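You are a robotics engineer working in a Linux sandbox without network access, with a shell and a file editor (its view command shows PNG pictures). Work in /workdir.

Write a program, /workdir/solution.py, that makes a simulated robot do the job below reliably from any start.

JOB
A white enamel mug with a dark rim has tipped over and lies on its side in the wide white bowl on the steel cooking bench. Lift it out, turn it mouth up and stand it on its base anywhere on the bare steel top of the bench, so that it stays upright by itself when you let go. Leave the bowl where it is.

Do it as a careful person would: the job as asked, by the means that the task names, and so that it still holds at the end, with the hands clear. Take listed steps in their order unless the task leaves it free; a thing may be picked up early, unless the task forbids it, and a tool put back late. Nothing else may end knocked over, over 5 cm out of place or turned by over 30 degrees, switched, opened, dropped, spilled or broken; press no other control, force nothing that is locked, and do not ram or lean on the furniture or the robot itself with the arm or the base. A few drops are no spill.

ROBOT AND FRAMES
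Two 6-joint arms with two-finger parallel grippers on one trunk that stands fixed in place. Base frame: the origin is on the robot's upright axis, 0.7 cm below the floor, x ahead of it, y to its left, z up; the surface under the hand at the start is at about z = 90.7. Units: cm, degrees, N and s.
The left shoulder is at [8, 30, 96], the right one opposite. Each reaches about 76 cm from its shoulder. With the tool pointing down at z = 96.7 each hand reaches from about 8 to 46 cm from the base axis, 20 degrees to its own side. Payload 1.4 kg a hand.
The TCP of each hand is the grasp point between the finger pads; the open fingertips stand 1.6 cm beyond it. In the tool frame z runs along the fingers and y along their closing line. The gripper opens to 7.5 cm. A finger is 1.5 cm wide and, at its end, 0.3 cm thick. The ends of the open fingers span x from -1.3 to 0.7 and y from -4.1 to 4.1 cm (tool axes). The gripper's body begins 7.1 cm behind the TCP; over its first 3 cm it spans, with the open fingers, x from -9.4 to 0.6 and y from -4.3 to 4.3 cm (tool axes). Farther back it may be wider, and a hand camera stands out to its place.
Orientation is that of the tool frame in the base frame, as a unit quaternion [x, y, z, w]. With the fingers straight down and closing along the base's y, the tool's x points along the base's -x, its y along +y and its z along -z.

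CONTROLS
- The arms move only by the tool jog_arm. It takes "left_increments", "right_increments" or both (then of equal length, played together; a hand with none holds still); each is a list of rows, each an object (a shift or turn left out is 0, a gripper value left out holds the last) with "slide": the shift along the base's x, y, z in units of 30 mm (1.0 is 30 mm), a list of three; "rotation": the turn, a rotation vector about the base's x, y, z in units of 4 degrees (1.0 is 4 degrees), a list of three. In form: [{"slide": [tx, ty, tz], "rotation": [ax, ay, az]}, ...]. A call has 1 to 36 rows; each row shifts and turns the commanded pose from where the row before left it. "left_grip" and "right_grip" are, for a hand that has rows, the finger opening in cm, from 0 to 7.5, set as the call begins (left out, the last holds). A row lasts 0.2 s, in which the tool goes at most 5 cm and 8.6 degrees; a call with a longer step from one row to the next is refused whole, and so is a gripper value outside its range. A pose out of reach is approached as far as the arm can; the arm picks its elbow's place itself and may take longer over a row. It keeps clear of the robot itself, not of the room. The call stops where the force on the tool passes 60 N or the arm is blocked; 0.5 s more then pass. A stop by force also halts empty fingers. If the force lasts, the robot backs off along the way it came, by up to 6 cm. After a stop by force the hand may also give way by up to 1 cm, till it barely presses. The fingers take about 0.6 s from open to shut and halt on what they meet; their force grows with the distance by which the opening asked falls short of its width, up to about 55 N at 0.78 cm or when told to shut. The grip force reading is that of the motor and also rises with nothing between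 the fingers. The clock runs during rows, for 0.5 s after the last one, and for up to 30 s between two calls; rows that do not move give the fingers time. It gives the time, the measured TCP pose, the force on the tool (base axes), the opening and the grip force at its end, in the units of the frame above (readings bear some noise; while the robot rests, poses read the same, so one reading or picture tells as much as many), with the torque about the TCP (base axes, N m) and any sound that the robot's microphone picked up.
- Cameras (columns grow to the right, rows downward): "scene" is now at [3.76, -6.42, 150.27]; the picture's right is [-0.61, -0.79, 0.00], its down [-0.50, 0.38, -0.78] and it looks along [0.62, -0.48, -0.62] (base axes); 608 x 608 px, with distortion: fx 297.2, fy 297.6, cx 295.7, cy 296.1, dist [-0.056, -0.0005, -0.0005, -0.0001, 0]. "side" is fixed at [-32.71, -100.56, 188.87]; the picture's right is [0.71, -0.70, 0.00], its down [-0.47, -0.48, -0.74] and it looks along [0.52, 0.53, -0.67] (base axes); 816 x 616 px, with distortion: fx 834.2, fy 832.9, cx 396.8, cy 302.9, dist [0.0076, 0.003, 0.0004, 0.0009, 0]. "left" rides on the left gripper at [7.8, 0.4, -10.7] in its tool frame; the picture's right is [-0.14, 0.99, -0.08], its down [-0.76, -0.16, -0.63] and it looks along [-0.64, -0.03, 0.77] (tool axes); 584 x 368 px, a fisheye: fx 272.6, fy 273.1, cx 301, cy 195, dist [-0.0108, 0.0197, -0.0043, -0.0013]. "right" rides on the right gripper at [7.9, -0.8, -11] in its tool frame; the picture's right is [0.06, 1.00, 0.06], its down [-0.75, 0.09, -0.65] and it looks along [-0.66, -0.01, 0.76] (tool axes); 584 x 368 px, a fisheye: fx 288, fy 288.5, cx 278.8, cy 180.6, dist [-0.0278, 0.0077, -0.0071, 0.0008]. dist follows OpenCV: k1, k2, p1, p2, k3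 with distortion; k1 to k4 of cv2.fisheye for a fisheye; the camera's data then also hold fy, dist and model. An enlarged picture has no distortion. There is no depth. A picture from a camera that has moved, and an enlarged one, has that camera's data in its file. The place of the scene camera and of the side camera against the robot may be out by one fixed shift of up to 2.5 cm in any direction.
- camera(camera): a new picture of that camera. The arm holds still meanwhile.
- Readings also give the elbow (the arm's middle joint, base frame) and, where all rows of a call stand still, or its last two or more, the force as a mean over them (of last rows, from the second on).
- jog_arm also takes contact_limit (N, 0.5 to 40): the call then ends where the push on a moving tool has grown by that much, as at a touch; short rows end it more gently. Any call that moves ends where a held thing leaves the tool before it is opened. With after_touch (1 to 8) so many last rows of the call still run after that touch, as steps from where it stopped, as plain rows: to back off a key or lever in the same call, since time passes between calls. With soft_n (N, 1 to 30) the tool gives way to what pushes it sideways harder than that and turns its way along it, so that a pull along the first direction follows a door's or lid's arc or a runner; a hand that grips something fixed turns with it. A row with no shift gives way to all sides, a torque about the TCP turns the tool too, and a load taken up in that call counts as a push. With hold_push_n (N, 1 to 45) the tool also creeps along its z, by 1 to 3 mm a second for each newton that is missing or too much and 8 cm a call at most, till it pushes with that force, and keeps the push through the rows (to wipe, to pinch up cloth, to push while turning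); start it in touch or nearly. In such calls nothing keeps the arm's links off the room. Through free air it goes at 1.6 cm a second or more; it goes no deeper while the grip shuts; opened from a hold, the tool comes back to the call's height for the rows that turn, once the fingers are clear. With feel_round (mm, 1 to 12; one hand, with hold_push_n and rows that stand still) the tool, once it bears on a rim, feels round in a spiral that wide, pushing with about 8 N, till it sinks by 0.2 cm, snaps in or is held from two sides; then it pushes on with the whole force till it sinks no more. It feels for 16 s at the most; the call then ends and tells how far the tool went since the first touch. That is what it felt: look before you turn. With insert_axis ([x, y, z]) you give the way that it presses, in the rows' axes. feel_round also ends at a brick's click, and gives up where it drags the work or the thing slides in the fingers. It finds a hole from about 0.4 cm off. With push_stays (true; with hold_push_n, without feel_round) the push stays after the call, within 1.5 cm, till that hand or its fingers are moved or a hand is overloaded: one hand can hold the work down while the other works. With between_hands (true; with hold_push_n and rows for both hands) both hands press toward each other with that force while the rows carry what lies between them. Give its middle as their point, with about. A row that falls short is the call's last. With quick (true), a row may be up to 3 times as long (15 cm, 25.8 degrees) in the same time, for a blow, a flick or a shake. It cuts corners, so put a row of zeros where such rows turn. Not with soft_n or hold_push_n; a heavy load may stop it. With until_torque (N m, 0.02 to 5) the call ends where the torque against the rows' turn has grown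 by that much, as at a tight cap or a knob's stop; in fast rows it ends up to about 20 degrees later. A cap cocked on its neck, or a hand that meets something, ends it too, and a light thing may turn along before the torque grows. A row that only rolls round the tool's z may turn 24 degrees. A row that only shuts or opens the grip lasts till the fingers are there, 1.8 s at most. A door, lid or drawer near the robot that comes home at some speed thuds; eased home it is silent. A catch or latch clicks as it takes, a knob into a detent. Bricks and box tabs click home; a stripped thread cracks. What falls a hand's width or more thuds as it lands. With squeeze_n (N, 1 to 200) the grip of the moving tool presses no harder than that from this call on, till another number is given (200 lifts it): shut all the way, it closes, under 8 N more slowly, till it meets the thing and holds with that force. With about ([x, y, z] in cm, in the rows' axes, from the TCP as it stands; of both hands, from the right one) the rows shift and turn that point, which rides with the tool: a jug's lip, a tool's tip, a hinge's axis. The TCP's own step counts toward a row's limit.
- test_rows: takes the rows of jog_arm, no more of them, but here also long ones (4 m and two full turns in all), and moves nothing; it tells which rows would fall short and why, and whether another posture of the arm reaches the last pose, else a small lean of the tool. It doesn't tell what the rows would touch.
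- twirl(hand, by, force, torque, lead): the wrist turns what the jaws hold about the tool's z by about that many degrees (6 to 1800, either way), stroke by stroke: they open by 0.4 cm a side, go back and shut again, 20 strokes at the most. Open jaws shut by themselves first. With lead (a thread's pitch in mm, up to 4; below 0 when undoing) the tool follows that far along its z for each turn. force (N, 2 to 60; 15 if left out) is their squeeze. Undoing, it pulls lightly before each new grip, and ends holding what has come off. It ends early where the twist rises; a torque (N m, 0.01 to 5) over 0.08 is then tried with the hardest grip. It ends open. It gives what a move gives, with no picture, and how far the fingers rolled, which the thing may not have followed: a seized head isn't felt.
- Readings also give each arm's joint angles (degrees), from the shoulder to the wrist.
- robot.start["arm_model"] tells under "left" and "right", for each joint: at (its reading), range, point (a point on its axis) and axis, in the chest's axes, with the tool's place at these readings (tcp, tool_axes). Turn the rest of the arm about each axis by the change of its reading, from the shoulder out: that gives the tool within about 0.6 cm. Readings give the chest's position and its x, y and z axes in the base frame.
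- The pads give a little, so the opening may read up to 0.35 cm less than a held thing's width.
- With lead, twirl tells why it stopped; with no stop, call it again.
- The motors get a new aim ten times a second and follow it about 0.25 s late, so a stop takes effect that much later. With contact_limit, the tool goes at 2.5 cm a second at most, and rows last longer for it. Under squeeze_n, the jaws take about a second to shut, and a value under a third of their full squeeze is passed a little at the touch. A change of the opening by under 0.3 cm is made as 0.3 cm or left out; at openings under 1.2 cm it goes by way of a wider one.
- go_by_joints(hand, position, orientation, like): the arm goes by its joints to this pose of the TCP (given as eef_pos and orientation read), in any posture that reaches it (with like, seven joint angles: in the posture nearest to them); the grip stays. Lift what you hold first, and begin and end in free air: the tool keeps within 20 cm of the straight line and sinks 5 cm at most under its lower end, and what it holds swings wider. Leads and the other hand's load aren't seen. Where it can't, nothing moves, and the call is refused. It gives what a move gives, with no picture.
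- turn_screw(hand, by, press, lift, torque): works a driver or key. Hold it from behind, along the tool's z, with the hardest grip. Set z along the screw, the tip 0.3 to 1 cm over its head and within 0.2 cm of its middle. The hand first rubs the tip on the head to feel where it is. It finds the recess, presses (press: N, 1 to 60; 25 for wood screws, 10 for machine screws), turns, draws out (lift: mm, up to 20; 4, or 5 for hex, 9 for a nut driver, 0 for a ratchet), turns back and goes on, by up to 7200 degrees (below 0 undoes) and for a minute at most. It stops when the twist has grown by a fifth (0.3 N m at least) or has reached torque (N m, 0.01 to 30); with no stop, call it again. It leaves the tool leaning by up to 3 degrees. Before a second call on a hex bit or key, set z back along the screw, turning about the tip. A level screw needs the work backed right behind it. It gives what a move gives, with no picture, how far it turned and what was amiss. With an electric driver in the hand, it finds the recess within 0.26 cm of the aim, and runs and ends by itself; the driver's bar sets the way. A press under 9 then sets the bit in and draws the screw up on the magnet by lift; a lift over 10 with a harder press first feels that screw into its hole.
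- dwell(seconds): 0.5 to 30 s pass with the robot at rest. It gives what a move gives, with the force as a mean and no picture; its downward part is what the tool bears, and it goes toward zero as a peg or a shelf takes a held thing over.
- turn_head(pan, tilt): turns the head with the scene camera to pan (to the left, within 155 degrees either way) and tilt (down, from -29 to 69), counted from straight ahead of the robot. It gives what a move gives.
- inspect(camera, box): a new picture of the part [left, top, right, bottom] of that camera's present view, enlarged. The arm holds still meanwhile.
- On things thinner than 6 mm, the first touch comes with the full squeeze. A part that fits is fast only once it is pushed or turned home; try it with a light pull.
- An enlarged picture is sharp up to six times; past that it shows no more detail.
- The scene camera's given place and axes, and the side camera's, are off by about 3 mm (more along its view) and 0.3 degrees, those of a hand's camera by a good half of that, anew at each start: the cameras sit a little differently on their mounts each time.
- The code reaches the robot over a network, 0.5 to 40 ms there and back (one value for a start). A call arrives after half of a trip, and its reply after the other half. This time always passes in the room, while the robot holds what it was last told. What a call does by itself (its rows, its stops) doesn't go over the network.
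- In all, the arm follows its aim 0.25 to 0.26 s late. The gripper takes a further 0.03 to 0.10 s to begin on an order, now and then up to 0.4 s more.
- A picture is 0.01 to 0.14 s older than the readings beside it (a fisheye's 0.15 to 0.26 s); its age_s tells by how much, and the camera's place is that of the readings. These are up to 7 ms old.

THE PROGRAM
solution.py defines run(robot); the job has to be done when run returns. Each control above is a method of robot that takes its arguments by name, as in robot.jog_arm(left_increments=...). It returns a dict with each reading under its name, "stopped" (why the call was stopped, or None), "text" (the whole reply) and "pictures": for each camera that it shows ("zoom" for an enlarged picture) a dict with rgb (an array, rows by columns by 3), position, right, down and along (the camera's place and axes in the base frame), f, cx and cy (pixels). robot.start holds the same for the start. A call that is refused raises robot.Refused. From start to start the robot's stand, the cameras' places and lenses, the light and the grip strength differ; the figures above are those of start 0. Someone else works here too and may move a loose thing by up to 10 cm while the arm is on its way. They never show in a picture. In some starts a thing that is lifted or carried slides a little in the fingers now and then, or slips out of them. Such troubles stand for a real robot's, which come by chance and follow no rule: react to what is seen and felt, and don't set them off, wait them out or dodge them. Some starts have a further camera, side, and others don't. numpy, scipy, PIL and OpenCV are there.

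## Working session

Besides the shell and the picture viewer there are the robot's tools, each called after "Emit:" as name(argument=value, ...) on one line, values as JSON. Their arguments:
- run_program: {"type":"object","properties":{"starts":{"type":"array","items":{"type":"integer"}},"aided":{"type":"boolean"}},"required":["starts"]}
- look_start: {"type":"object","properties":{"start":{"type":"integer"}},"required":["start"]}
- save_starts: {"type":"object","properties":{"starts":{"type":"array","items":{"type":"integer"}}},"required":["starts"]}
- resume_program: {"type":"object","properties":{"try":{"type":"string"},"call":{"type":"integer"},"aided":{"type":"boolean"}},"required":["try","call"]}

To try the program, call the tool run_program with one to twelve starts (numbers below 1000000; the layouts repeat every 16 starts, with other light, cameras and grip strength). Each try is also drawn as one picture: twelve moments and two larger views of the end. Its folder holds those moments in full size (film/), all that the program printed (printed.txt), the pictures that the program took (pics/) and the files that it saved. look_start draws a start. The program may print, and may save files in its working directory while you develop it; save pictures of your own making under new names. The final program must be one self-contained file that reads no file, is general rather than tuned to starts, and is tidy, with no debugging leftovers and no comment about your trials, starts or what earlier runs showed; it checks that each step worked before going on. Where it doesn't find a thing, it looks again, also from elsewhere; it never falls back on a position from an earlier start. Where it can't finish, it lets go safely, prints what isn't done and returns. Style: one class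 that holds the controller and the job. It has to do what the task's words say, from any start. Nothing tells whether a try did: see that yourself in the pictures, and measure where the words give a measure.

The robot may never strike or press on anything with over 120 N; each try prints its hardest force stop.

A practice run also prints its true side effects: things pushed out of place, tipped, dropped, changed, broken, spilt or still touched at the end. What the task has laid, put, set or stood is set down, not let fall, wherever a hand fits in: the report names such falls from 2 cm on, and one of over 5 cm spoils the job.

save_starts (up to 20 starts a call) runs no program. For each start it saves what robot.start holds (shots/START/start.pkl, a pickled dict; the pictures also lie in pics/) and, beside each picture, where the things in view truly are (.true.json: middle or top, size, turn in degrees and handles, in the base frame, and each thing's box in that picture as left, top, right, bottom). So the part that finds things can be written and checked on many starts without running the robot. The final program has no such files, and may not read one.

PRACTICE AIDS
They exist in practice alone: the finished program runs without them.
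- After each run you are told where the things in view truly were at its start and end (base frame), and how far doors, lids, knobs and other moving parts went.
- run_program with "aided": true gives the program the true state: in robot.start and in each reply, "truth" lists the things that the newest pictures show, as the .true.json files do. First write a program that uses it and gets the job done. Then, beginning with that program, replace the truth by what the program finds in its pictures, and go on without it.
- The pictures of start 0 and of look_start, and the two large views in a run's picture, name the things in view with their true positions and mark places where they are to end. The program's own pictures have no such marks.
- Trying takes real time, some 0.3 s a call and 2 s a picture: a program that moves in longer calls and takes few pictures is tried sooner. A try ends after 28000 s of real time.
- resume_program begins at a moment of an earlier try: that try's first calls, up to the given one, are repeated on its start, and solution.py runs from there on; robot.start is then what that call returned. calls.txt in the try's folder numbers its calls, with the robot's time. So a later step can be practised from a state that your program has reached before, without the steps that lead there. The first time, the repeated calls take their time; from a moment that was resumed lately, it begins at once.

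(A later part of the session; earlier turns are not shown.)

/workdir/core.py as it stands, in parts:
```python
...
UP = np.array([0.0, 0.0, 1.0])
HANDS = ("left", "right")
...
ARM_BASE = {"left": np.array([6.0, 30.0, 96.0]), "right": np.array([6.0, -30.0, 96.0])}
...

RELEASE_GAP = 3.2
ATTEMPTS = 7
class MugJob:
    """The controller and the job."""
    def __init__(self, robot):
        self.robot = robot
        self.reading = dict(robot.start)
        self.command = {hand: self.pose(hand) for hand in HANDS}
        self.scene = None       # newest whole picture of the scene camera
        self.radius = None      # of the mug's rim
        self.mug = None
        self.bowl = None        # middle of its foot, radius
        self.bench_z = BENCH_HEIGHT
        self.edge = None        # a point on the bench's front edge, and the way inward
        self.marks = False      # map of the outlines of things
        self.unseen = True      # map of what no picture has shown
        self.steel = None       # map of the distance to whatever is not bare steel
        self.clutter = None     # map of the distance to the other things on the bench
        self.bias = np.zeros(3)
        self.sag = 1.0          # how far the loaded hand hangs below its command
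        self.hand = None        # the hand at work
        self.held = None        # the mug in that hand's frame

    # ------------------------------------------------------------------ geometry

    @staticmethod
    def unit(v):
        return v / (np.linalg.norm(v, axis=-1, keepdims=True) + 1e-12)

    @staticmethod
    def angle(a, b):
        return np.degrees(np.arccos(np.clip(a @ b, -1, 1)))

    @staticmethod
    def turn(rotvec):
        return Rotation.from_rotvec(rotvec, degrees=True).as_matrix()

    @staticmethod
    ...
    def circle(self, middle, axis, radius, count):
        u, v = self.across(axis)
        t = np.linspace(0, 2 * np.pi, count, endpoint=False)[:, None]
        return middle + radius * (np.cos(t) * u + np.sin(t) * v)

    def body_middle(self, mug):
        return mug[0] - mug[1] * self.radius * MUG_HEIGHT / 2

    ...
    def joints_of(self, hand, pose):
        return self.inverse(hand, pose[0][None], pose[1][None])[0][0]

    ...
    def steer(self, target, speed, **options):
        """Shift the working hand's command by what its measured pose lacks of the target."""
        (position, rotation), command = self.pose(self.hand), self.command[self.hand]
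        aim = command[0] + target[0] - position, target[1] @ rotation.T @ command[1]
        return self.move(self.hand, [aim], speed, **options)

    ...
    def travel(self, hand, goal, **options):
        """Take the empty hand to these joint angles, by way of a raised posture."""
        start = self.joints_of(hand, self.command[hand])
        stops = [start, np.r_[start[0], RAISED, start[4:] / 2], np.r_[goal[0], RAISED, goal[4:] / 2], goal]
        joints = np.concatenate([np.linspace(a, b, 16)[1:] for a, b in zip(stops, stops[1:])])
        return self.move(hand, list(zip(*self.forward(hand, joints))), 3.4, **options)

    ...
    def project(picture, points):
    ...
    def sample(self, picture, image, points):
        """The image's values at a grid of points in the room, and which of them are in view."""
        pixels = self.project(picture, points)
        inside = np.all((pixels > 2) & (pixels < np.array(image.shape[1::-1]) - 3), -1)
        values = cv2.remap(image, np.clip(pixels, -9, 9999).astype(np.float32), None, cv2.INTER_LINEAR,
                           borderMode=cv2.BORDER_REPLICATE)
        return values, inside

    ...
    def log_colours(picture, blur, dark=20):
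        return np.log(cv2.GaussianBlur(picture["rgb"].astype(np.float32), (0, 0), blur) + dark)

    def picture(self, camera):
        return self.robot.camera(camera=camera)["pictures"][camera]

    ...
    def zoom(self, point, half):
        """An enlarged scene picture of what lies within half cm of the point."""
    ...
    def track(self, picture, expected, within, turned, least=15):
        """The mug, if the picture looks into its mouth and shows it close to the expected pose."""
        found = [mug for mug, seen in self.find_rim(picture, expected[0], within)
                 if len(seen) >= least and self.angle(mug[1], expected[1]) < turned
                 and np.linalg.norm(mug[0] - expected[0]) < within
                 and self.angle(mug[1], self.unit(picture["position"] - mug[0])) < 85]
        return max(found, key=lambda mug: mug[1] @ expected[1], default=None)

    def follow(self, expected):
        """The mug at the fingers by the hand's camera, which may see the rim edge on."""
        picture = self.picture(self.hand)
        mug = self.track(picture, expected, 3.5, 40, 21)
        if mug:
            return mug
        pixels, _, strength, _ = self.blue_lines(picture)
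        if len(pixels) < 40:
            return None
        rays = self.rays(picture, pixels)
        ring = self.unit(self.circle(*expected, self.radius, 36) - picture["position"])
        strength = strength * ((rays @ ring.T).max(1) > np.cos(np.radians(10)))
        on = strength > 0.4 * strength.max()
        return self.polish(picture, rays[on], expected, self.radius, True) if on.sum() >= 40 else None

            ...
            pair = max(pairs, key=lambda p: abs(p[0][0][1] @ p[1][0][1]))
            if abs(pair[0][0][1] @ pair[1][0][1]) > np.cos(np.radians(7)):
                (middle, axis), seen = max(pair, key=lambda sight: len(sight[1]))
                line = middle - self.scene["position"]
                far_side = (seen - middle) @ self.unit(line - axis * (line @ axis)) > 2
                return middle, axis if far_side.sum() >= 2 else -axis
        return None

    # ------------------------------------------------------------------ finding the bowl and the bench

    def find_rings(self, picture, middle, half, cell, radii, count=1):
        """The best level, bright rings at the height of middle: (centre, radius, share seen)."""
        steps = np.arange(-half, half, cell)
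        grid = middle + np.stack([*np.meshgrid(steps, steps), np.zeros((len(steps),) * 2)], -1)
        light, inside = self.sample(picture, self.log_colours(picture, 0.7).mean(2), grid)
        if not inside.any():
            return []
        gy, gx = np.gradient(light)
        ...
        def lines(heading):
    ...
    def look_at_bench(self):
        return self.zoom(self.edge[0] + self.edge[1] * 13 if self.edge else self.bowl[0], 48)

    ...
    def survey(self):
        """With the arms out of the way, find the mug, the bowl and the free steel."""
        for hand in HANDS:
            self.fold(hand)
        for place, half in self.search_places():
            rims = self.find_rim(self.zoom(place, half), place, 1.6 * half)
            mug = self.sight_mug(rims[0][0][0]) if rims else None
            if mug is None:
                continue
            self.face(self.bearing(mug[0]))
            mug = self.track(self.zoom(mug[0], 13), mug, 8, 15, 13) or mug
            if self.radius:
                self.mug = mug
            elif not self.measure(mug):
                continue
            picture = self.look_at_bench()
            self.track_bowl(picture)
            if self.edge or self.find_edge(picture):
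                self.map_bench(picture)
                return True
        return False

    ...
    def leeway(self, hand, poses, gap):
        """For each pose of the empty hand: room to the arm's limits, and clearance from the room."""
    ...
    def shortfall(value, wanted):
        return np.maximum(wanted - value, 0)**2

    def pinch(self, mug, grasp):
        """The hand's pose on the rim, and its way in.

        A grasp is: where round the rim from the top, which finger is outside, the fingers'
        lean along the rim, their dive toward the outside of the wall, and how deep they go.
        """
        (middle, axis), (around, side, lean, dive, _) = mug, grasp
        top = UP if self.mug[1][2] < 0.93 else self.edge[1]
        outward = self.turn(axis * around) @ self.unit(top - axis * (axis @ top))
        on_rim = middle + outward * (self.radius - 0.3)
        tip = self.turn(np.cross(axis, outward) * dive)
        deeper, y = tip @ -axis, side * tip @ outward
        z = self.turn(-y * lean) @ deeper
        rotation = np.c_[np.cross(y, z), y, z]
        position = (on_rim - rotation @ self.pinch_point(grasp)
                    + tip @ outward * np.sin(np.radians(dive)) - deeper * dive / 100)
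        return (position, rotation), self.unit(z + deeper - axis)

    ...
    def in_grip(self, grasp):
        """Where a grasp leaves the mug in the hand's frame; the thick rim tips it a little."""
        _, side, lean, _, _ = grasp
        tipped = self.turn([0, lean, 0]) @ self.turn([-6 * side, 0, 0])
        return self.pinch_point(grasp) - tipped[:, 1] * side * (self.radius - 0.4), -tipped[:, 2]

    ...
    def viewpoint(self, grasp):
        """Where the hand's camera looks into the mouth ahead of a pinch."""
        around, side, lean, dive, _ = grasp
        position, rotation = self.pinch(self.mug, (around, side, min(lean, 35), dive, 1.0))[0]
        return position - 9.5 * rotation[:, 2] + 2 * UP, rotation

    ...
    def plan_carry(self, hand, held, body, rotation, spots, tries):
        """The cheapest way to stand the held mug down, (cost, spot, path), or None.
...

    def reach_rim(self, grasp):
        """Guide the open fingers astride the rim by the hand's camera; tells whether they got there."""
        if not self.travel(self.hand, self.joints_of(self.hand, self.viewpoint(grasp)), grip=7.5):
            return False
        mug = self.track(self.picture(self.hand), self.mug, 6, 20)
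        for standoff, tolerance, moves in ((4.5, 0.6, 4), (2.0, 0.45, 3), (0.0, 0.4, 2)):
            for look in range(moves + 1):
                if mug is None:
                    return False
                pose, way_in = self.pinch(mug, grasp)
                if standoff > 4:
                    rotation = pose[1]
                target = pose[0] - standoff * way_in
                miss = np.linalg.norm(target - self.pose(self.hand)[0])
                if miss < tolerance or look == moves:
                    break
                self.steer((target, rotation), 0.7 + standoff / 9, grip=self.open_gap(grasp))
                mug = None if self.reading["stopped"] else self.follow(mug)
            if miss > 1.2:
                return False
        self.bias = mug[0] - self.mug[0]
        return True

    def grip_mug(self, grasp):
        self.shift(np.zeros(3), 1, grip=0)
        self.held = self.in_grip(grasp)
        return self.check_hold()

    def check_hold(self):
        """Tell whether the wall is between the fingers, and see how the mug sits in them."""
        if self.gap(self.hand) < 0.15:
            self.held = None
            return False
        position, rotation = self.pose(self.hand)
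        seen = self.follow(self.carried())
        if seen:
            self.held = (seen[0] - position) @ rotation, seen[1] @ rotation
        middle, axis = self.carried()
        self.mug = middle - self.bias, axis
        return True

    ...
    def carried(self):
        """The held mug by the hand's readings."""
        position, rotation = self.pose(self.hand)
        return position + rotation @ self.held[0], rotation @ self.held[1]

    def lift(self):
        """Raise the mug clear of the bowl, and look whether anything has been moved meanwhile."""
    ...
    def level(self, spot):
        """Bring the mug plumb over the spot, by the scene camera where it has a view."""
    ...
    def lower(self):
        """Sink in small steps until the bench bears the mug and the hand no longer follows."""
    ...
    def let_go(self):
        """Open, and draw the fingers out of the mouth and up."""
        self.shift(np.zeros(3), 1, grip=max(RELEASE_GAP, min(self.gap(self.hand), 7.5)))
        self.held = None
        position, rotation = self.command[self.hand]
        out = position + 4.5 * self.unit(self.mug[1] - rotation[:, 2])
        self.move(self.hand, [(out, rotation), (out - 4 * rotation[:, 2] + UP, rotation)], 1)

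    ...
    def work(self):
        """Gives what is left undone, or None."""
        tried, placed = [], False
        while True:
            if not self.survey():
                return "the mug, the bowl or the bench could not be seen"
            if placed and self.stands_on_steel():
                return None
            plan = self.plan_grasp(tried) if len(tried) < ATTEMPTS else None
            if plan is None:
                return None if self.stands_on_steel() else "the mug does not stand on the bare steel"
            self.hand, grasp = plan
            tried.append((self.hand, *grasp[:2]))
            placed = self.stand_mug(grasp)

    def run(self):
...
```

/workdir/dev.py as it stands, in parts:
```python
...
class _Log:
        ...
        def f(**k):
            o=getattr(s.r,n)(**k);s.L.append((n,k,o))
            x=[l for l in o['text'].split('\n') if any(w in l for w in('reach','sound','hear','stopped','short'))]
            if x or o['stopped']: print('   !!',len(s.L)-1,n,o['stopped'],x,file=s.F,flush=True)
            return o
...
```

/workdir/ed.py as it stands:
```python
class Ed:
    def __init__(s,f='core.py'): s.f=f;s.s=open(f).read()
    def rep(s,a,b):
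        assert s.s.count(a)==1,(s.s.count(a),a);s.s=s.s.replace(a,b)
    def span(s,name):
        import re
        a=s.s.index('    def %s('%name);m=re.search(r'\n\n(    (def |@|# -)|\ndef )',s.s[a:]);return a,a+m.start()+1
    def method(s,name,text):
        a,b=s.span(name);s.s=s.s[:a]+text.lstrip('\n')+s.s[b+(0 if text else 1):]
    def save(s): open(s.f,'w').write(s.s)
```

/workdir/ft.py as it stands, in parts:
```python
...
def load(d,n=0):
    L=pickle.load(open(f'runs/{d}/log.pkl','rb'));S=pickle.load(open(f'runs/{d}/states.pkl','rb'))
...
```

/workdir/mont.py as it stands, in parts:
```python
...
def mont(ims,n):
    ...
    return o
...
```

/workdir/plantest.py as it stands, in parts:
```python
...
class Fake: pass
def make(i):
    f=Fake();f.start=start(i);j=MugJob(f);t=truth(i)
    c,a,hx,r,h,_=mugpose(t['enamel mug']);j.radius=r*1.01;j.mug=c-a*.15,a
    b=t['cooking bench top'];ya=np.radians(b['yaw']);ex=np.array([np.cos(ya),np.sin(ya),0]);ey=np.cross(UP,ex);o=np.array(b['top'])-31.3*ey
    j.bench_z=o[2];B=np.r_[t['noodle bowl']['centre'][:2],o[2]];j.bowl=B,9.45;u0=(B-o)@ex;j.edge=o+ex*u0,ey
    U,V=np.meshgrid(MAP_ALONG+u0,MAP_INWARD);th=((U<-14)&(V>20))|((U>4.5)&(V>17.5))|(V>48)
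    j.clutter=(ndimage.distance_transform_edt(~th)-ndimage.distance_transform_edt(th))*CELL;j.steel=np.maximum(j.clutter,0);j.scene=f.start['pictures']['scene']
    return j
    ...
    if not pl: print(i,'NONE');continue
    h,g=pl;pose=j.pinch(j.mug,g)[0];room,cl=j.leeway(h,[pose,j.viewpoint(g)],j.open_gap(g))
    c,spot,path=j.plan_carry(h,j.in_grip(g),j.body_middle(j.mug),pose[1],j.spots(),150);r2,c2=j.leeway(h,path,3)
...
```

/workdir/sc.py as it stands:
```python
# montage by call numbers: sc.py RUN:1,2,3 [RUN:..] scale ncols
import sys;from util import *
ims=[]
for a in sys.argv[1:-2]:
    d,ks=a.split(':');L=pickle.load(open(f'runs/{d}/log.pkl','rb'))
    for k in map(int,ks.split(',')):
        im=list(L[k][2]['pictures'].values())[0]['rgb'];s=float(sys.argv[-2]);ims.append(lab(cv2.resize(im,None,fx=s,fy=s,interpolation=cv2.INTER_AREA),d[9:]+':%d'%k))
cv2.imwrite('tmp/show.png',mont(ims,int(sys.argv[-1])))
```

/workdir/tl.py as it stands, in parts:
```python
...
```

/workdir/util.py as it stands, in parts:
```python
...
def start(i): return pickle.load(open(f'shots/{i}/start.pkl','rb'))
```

```bash
cd /workdir && python3 tl.py 009_start24 34 70 F| cut -c1-190 | grep -v " track \|let_go\|stand_mug\|grip_mug"; grep "survey" runs/009_start24/out.txt | cut -c1-120; echo; python3 tl.py 009_start3 28 32 | cut -c1-160; python3 sc.py 009_start24:56,59,65,67 009_start18:46,52 009_start3:32 0.6 4
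```

```text
34 follow ([58.63 13.12 97.49],[-0.96 0.15 0.25])
34 reach_rim True
35 move True at [61.46 11.69 101.07] err [0.26 0.02 0.72] q [-12  33  72  31  38  91] gap 0.80 gf 56 F [-2.2, 1.2, 0.3]
36 follow ([58.34 13.23 99.61],[-0.78 0.03 0.63])
36 check_hold True held ([-0.20 -3.42 -1.58],[-0.71 -0.09 -0.70]) bias [-1.65 -0.41 -0.20]
   !! 37 jog_arm stopped in row 9 (left hand): the held thing left the tool; the commanded pose is now the measured one ['stopped in row 9 (left hand): the held thing left the tool; the comm
37 move False at [61.54 11.79 107.63] err [0.00 0.00 0.00] q [-12  37  51  49  38  91] gap 0.00 gf 32 F [0.1, 0.6, 0.4]
37 check_hold False held None bias [-1.65 -0.41 -0.20]
37 lift False
38 move True at [61.55 11.81 107.63] err [0.01 0.02 0.00] q [-12  36  51  49  38  91] gap 3.20 gf 0 F [3.3, -0.5, 2.5]
39 move True at [57.23 16.33 112.99] err [0.25 -0.10 -0.85] q [-7 29 49 62 41 96] gap 3.20 gf 0 F [-4.2, -1.3, -4.0]
40 move True at [26.04 14.24 104.52] err [-0.07 -0.05 0.10] q [-38 -75 168  -6   0   0] gap 3.20 gf 0 F [0.4, 2.3, 2.2]
52 sight_mug ([63.00 12.27 99.97],[-0.20 -0.08 0.98]) | T [60.92 12.37 99.56] [-0.19 -0.08  0.98] B [61.6, 12.8, 94.9]
57 track_bowl [0.25 -0.50 0.00] | T [60.92 12.37 99.56] [-0.19 -0.08  0.98] B [61.6, 12.8, 94.9]
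57 survey True mug ([62.90 12.27 100.01],[-0.19 -0.08 0.98]) r 4.15 bowl ([64.08 12.32 91.13],9.51) edge ([50.65 12.05 91.13],[1.00 0.06 0.00]) cpu 1.7
57 plan_grasp (left,(90,1,37,6,2.00))  cpu 2.8
58 move True at [56.11 15.98 108.20] err [-0.20 -0.17 0.21] q [-19  28  56  51 -13 -16] gap 7.47 gf 0 F [-7.9, 2.0, -4.7]
60 move True at [61.09 16.44 102.39] err [-0.27 -0.14 0.48] q [-16  35  60  38 -12 -15] gap 3.58 gf 0 F [-6.5, 1.5, -1.8]
61 follow ([61.91 12.77 99.42],[-0.20 -0.04 0.98])
62 move True at [62.07 16.71 100.04] err [-0.22 -0.10 0.82] q [-15  36  64  32 -10 -15] gap 3.58 gf 0 F [-0.3, -0.7, 0.8]
63 follow ([61.99 12.87 99.71],[-0.21 -0.03 0.98])
64 move True at [62.95 16.60 98.27] err [-0.19 -0.22 0.95] q [-15  38  65  29 -10 -15] gap 3.58 gf 0 F [-1.7, -0.4, 1.5]
65 follow ([61.94 13.20 100.05],[-0.10 0.12 0.99])
66 move True at [62.97 16.71 97.82] err [0.10 -0.26 0.95] q [-15  37  67  27 -10 -14] gap 3.58 gf 0 F [3.7, -1.4, 3.1]
67 follow None
67 reach_rim False
68 move True at [62.97 16.71 97.81] err [0.10 -0.26 0.94] q [-15  37  66  27 -10 -14] gap 3.58 gf 0 F [1.7, -1.9, 2.5]
69 move True at [57.93 16.84 103.89] err [0.26 -0.10 -0.56] q [-16  27  68  38 -10 -15] gap 3.58 gf 0 F [1.8, 0.5, -0.9]
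70 move True at [26.04 14.30 104.50] err [-0.07 0.01 0.08] q [-38 -75 167  -5  -1   0] gap 3.58 gf 0 F [1.5, 1.4, 3.0]
22 t25 survey True mug ([60.28 13.54 97.69],[-0.95 0.17 0.28]) r 4.15 bowl ([63.83 12.82 91.13],9.51) edge ([50.65 12.05
57 t68 survey True mug ([62.90 12.27 100.01],[-0.19 -0.08 0.98]) r 4.15 bowl ([64.08 12.32 91.13],9.51) edge ([50.65 12.
87 t103 survey True mug ([63.18 12.59 100.03],[-0.11 0.01 0.99]) r 4.15 bowl ([63.83 12.32 91.13],9.51) edge ([50.65 12.
119 t141 survey True mug ([63.70 12.27 100.19],[-0.10 0.58 0.81]) r 4.15 bowl ([64.08 11.57 91.13],9.51) edge ([50.65 12
151 t178 survey True mug ([64.72 11.37 100.36],[-0.11 0.43 0.89]) r 4.15 bowl ([65.08 10.82 91.13],9.51) edge ([50.65 12
183 t214 survey True mug ([64.95 11.50 100.37],[0.02 0.42 0.91]) r 4.15 bowl ([65.33 11.07 91.13],9.51) edge ([50.65 12.
213 t250 survey True mug ([65.03 11.49 100.33],[0.03 0.41 0.91]) r 4.15 bowl ([65.33 10.82 91.13],9.51) edge ([50.65 12.
251 t291 survey True mug ([64.86 11.48 100.37],[0.01 0.40 0.92]) r 4.15 bowl ([65.33 11.07 91.13],9.51) edge ([50.65 12.

28 track ([67.62 8.90 96.71],[-0.87 0.26 0.42]) | T [67.5  8.4 97.9] [-0.92  0.2   0.34] B [70.9, 7.7, 94.9]
28 follow ([67.62 8.90 96.71],[-0.87 0.26 0.42])
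29 move True at [70.37 6.74 99.57] err [-0.07 -0.11 0.52] q [-12  58  43  22  49  94] gap 3.51 gf 0
30 track None | T [67.5  8.4 97.9] [-0.92  0.2   0.34] B [70.9, 7.7, 94.9]
30 follow ([67.17 9.07 97.01],[-0.85 0.31 0.43])
31 move True at [70.05 7.16 98.87] err [0.13 0.09 -0.53] q [-12  57  45  23  48  95] gap 3.51 gf 0
32 track None | T [67.4  8.4 97.9] [-0.92  0.2   0.34] B [70.8, 7.7, 94.9]
32 follow ([67.23 9.09 97.28],[-0.87 0.28 0.41])
32 reach_rim False
```

View /workdir/tmp/show.png

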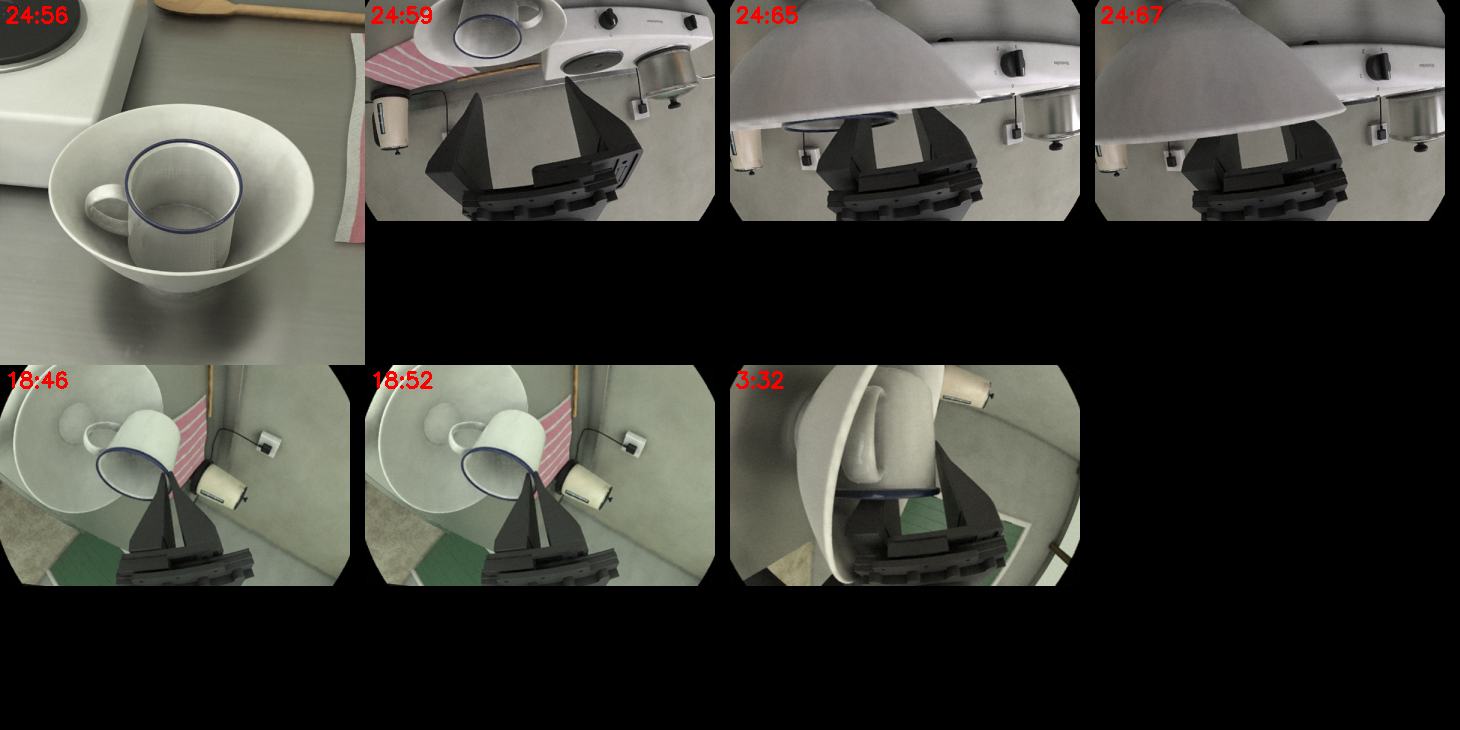

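```bash
cd /workdir && cat > hd.py <<'EOF'
from ft import *
def cases(pats):
    for d in sorted(x[5:] for p in pats for x in glob.glob('runs/%s_*'%p)):
        L=pickle.load(open(f'runs/{d}/log.pkl','rb'));S=pickle.load(open(f'runs/{d}/states.pkl','rb'))
        ks=[(int(l.split()[0]),l.split()[2]) for l in open(f'runs/{d}/out.txt') if l.split()[2] in('survey','lift')]
        for (k,n),s in zip(ks,S):
            if n!='survey': continue
            k-=2 if k<30 else 1
            t=[o for o in L[k][2].get('truth',[]) if o['name']=='enamel mug']
            if t and 'handles' in t[0]:
                s={a:s[a] for a in('mug','radius','bowl')};yield d,k,s,L[k][2]['pictures']['zoom'],t[0]
if not os.path.exists('tmp/hd.pkl'): pickle.dump(list(cases(['007','008','009'])),open('tmp/hd.pkl','wb'))
C=pickle.load(open('tmp/hd.pkl','rb'));f=Fake();f.start=start(0);j=MugJob(f)
def curve(self,outs,t):
    (middle,axis),r=self.mug,self.radius
    return middle+r*(outs[:,None]*(1.08+.58*np.cos(t))[:,None]+axis*(.6*np.sin(t)-.88)[:,None])
def find_handle(self,picture):
    (middle,axis),r=self.mug,self.radius
    outs=self.circle(0,axis,1,36);t=np.radians(np.linspace(-80,90,18))
    loops=curve(self,outs,t)
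    sideways=self.unit(np.cross(np.gradient(loops,axis=1),loops-picture['position']))
    steps=np.arange(-1,1.01,.1)
    grid=loops[:,:,None]+steps[:,None]*sideways[:,:,None]
    light=self.sample(picture,self.log_colours(picture,1).mean(2),grid.reshape(-1,len(steps),3))[0].reshape(grid.shape[:3])
    slope=ndimage.uniform_filter1d(np.diff(light).clip(-.05,.05),3,1)
    sc=np.minimum(slope[...,:9].max(2),(-slope[...,11:]).max(2)).mean(1)
    return outs,sc,loops
ims=[];res=[]
for d,k,s,p,t in C:
    j.__dict__.update(s);outs,sc,loops=find_handle(j,p);a=j.mug[1];h=np.array(t['handles'][0])-t['centre'];h=j.unit(h-a*(a@h));b=sc.argmax()
    err=j.angle(outs[b],h);other=sc[outs@h<.7].max();res.append('%s:%d %d %.0f/%.0f'%(d[9:],k,err,1e3*sc[outs@h>.9].max(),1e3*other))
    if err>20 or len(ims)<3:
        im=p['rgb'].copy()
        for kk,c in((b,(255,0,0)),((outs@h).argmax(),(0,255,0))):
            for q in j.project(p,loops[kk]): cv2.circle(im,tuple(np.rint(q).astype(int).tolist()),2,c,-1)
        ims.append(lab(im[120:520,104:504][::2,::2],res[-1][:8]))
print(*res,sep=' | ');cv2.imwrite('tmp/show.png',mont(ims[:14],7))
EOF
python3 hd.py
```

```text
2:20 12 30/18 | 2:56 5 47/12 | 2:119 113 16/17 | 3:20 0 39/13 | 3:78 152 14/17 | 39:20 7 34/13 | 39:88 101 14/28 | 5:20 0 35/17 | 5:75 4 15/11 | 10:20 3 45/11 | 10:83 23 18/5 | 11:20 175 13/16 | 11:77 2 24/20 | 12:20 4 36/16 | 12:80 2 24/19 | 13:20 3 35/14 | 13:85 71 15/20 | 3:20 0 40/14 | 3:43 0 40/13 | 3:123 148 24/26 | 4:20 0 50/18 | 4:79 151 22/26 | 6:20 4 40/11 | 6:87 115 10/22 | 7:20 2 46/11 | 7:81 155 10/20 | 8:20 3 40/14 | 8:84 5 29/17 | 9:20 4 30/10 | 9:85 46 12/21 | 16:20 2 48/13 | 16:90 31 13/10 | 17:20 5 47/15 | 17:92 157 16/22 | 18:20 2 46/15 | 18:97 7 23/16 | 19:20 1 45/14 | 19:101 142 14/20 | 21:20 5 37/12 | 21:90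 2 23/10 | 22:20 4 43/10 | 22:97 118 17/21 | 23:20 5 42/18 | 23:86 5 19/19 | 24:20 1 41/13 | 24:56 3 46/13 | 24:86 7 45/16 | 24:118 32 26/23 | 24:150 13 29/17 | 24:182 53 25/31 | 24:212 6 32/28 | 24:250 15 29/22 | 3:20 0 38/14 | 3:51 0 35/12 | 3:129 164 5/22 | 7:20 2 48/11 | 7:95 157 17/18
```

View /workdir/tmp/show.png

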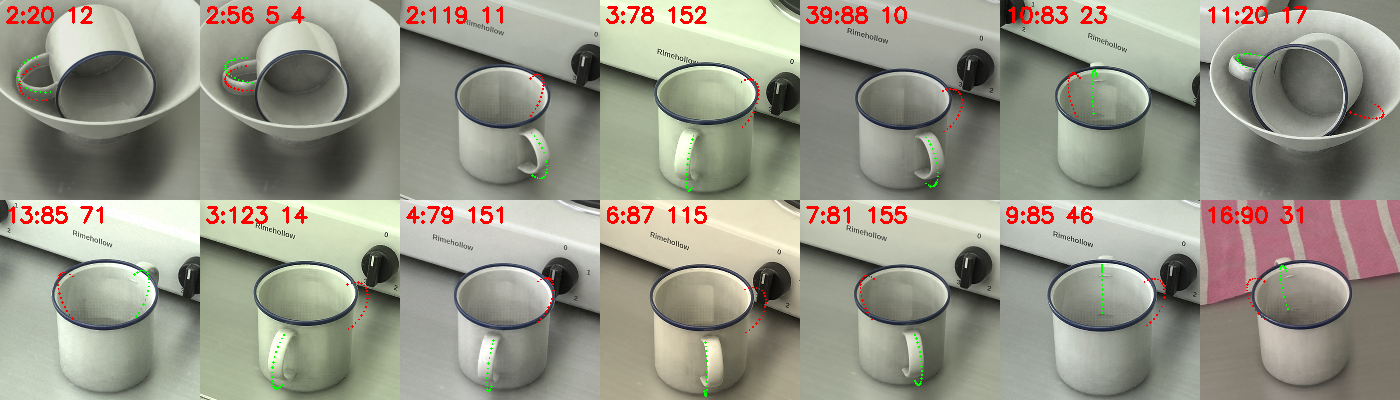

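```bash
cd /workdir && python3 - <<'EOF'
s=open('hd.py').read()
s=s.replace("(1.08+.58*np.cos(t))[:,None]+axis*(.6*np.sin(t)-.88)","(1.08+.6*np.cos(t))[:,None]+axis*(.52*np.sin(t)-.82)")
s=s.replace("""    sc=np.minimum(slope[...,:9].max(2),(-slope[...,11:]).max(2)).mean(1)
""","""    eye=picture['position'];lines=loops-eye
    pierce=eye+lines*((middle-eye)@axis/(lines@axis))[...,None]
    vis=np.linalg.norm(pierce-middle,axis=-1)>r+1.2
    a,b=slope[...,:12],slope[...,12:]
    v=np.minimum(np.maximum(a,-W*a).max(2),np.maximum(-b,W*b).max(2))
    sc=(v*vis).sum(1)/(vis.sum(1)+2)
""").replace("np.arange(-1,1.01,.1)","np.arange(-1.2,1.21,.1)").replace("ims=[];res=[]","ims=[];res=[];W=float(sys.argv[1])").replace("print(*res,sep=' | ')","print(len(res),*[r for r in res if int(r.split()[1])>20],sep=' | ');print(*[r.split()[2] for r in res if int(r.split()[1])<=20])")
open('hd.py','w').write(s)
EOF
python3 hd.py 0.7; python3 hd.py 0
```

```text
57 | 10:83 166 0/20 | 8:84 114 14/17 | 9:85 146 0/21 | 16:90 168 0/19
41/27 38/29 26/15 42/24 32/22 39/25 35/19 39/20 31/18 38/27 34/29 26/20 35/26 30/21 37/24 21/20 42/24 42/23 33/20 44/26 30/20 37/27 34/20 43/23 35/19 32/26 35/21 40/26 35/29 36/19 38/28 28/18 43/22 32/17 34/23 31/14 38/25 35/19 36/28 30/15 40/26 43/25 42/25 33/27 39/28 35/27 34/25 35/26 42/24 42/24 36/13 43/23 34/20
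57 | 10:83 173 0/7 | 9:85 56 0/10 | 16:90 41 0/6
41/27 37/26 20/5 42/16 31/15 39/15 23/6 38/12 23/14 37/18 33/29 23/15 32/24 21/10 36/15 21/6 42/17 42/17 32/11 44/25 22/11 35/20 26/14 43/13 25/14 30/16 11/5 34/12 40/19 34/18 27/13 37/17 24/7 43/13 28/9 30/15 27/12 37/15 27/12 35/24 27/10 40/16 43/19 42/19 33/27 39/27 35/27 34/25 35/26 42/17 42/17 22/5 43/12 23/11
```

```bash
cd /workdir && cp core.py tmp/core_v3.py && python3 - <<'EOF'
import sys;sys.path.insert(0,'/workdir')
from ed import Ed
e=Ed()
e.rep('''        self.bowl = None  ''','''        self.handle = None      # the way it points from the resting mug's axis
        self.bowl = None  ''')
e.rep('''    # ------------------------------------------------------------------ finding the bowl and the bench
''','''    def find_handle(self, picture):
        """The side of the mug that shows a bright loop; if none does, it is behind the mug."""
        (middle, axis), eye = self.mug, picture["position"]
        sides, t = self.circle(0, axis, 1, 36), np.radians(np.linspace(-80, 90, 18))[:, None]
        loops = middle + self.radius * (sides[:, None] * (1.08 + 0.6 * np.cos(t)) + axis * (0.52 * np.sin(t) - 0.82))
        lines = loops - eye
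        sideways = self.unit(np.cross(np.gradient(loops, axis=1), lines))
        grid = loops[:, :, None] + np.linspace(-1.2, 1.2, 25)[:, None] * sideways[:, :, None]
        light = self.sample(picture, self.log_colours(picture, 1).mean(2), grid.reshape(-1, 25, 3))[0]
        slope = ndimage.uniform_filter1d(np.diff(light.reshape(grid.shape[:3])).clip(-0.05, 0.05), 3, 1)
        bright = np.minimum(slope[..., :12].max(2), -slope[..., 12:].min(2))
        at_mouth = eye + lines * ((middle - eye) @ axis / (lines @ axis))[..., None]
        shown = np.linalg.norm(at_mouth - middle, axis=-1) > self.radius + 1.2
        score = (bright * shown).sum(1) / (shown.sum(1) + 2)
        return sides[np.argmax(score if score.max() > 0.011 else sides @ (middle - eye))]

    # ------------------------------------------------------------------ finding the bowl and the bench
''')
e.rep('''            mug = self.track(self.zoom(mug[0], 13), mug, 8, 15, 13) or mug
''','''            picture = self.zoom(mug[0], 13)
            mug = self.track(picture, mug, 8, 15, 13) or mug
''')
e.rep('''                continue
            picture = self.look_at_bench()
''','''                continue
            self.handle = self.find_handle(picture)
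            picture = self.look_at_bench()
''')
e.rep('''    def pinch(self, mug, grasp):''','''    def rim_side(self, axis, around):
        """The way out from the mug's axis at an angle from the top of the rim, or from its back."""
        top = UP if self.mug[1][2] < 0.93 else self.edge[1]
        return self.turn(axis * around) @ self.unit(top - axis * (axis @ top))

    def pinch(self, mug, grasp):''')
e.rep('''        top = UP if self.mug[1][2] < 0.93 else self.edge[1]
        outward = self.turn(axis * around) @ self.unit(top - axis * (axis @ top))
''','''        outward = self.rim_side(axis, around)
''')
e.method('plan_grasp','''
    def grasp_options(self, hand, around, side):
        """For each lean, the cheapest grasp at this place on the rim that the hand can get to."""
        axis = self.mug[1]
        place_cost = (6 * (1 - np.cos(np.radians(around))) * (1 - axis[2]**2)
                      + self.shortfall(self.angle(self.rim_side(axis, around), self.handle), 58) / 15)
        for lean in (5, 20, 30, 37, 44, 50):
            grasps = [(around, side, lean, dive, depth) for dive in range(0, 43, 6) for depth in (1.2, 2.0)]
            poses = []
            for grasp in grasps:
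                (position, rotation), way_in = self.pinch(self.mug, grasp)
                poses += [(position - d * way_in, rotation) for d in (0, 2, 4.5)] + [self.viewpoint(grasp)]
            room, clear = (x.reshape(len(grasps), -1).min(1) for x in self.leeway(hand, poses, OPEN_GAP))
            dive, depth = np.array(grasps).T[3:]
            cost = (self.shortfall(room, 4) + 4 * self.shortfall(clear, 2.2) + 2 * self.shortfall(depth, 2.4)
                    + (dive / 18)**2 + ((lean - 22) / 14)**2 + self.shortfall(40, lean) / 36 + place_cost)
            cost[(room < 0.8) | (clear < 0.3)] = np.inf
            if cost.min() < np.inf:
                yield cost.min(), grasps[cost.argmin()]

    def plan_grasp(self, missed):
        """The hand and the grasp that best reach the mug and can then stand it down, or None."""
        self.bias, self.sag = np.zeros(3), 1.0
        body, spots = self.body_middle(self.mug), self.spots()
        hands = [hand for hand in HANDS if np.linalg.norm(body - ARM_BASE[hand]) < 85]
        arounds = [0, 180] + [sign * a for a in (15, 30, 50, 70, 90, 110, 130, 155) for sign in (1, -1)]
        arounds = [a for a in arounds if self.rim_side(self.mug[1], a)[2] > -0.4]
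        options = [(cost + 4 * missed.count((hand, around, side)), hand, grasp)
                   for hand, around, side in product(hands, arounds, (1, -1))
                   for cost, grasp in self.grasp_options(hand, around, side)]
        best_cost, best = np.inf, None
        for cost, hand, grasp in sorted(options):
            if cost + 3 >= best_cost:
                break
            rotation = self.pinch(self.mug, grasp)[0][1]
            carry = self.plan_carry(hand, self.in_grip(grasp), body, rotation, spots, 12)
            if carry and cost + carry[0] < best_cost:
                best_cost, best = cost + carry[0], (hand, grasp)
        return best
''')
e.rep('''    @staticmethod
    def open_gap(grasp):
        return 3.4 + grasp[3] / 45

''','')
e.rep('RELEASE_GAP = 3.2','OPEN_GAP = 3.8\nRELEASE_GAP = 3.2')
e.method('reach_rim','''
    def reach_rim(self, grasp):
        """Guide the open fingers astride the rim by the hand's camera; tells whether they got there."""
        if not self.travel(self.hand, self.joints_of(self.hand, self.viewpoint(grasp)), grip=7.5):
            return False
        mug = self.track(self.picture(self.hand), self.mug, 6, 20)
        if mug is None:
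            return False
        for standoff, tolerance in ((4.5, 0.6), (2.0, 0.45), (0.0, 0.3)):
            for look in range(5):
                pose, way_in = self.pinch(mug, grasp)
                if standoff > 4:
                    rotation = pose[1]
                target = pose[0] - standoff * way_in
                miss = np.linalg.norm(target - self.pose(self.hand)[0])
                if miss < tolerance + 0.1 * look or look == 4:
                    break
                self.steer((target, rotation), 0.7 + standoff / 9, grip=OPEN_GAP)
                seen = self.follow(mug, 3.5, 30)
                if self.reading["stopped"] or (seen is None and standoff > 4):
                    return False
                mug = seen or mug
            if miss > 1.2:
                return False
        self.bias = mug[0] - self.mug[0]
        return True
''')
e.rep("def follow(self, expected):","def follow(self, expected, within, turned):")
e.rep("self.track(picture, expected, 3.5, 40, 21)","self.track(picture, expected, within, turned, 21)")
e.rep("self.follow(self.carried())","self.follow(self.carried(), 7, 70)")
e.rep('''        tried, placed = [], False
        while True:''','''        missed, placed = [], False
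        for attempt in range(ATTEMPTS + 1):''')
e.rep("self.plan_grasp(tried) if len(tried) < ATTEMPTS","self.plan_grasp(missed) if attempt < ATTEMPTS")
e.rep('''            tried.append((self.hand, *grasp[:2]))
            placed = self.stand_mug(grasp)
''','''            gripped = self.reach_rim(grasp) and self.grip_mug(grasp)
            if not gripped:
                missed.append((self.hand, *grasp[:2]))
            placed = gripped and self.stand_mug()
            self.let_go()
''')
e.method('stand_mug','''
    def stand_mug(self):
        """Take the gripped mug to the steel; failing that, lower it onto whatever is below."""
        spot = self.carry() if self.lift() else None
        placed = spot is not None and self.level(spot) and self.lower()
        if not placed and self.held and self.check_hold():
            self.lower()
        return placed
''')
e.save()
EOF
sed -i 's/j.open_gap(g)/OPEN_GAP/; s/j.mug=c-a\*.15,a/j.mug=c-a*.15,a;j.handle=hx/' plantest.py
python3 plantest.py 0 2 3 7 8 39; cat core.py dev.py > solution.py
```

```text
0 right (15, -1, 30, 24, 2.0) room [13.3 10.4] clr 2.3 q [ 24.  23. -58.] carry 4.4 u 22 v 9 room 3.3/8.0 clr 4.2 [ 56. -19. -23.] 1s
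2 left (-15, 1, 37, 42, 2.0) room [4.2 4.4] clr 2.0 q [34. -5. 67.] carry 6.3 u -22 v 10 room 1.2/3.2 clr 8.5 [ 51.  -5. -16.] 2s
3 left (0, 1, 44, 12, 2.0) room [2. 6.] clr 1.5 q [22. 44. 90.] carry 17.2 u -22 v 8 room 1.2/1.3 clr 9.0 [ 41. -10. -16.] 3s
7 left (-15, 1, 44, 24, 1.2) room [3.1 5.5] clr 1.1 q [26. 26. 96.] carry 10.3 u -22 v 8 room 1.3/2.6 clr 9.1 [37.  1. -7.] 2s
8 left (15, -1, 37, 24, 2.0) room [4.4 3.4] clr 2.2 q [  29.  -25. -100.] carry 6.9 u -22 v 9 room 1.2/3.2 clr 5.1 [ 55. -16. -12.] 2s
39 left (0, 1, 44, 18, 2.0) room [3.4 6.9] clr 0.8 q [16. 41. 88.] carry 10.8 u -22 v 8 room 1.3/2.8 clr 8.8 [ 36.  -3. -11.] 3s
```

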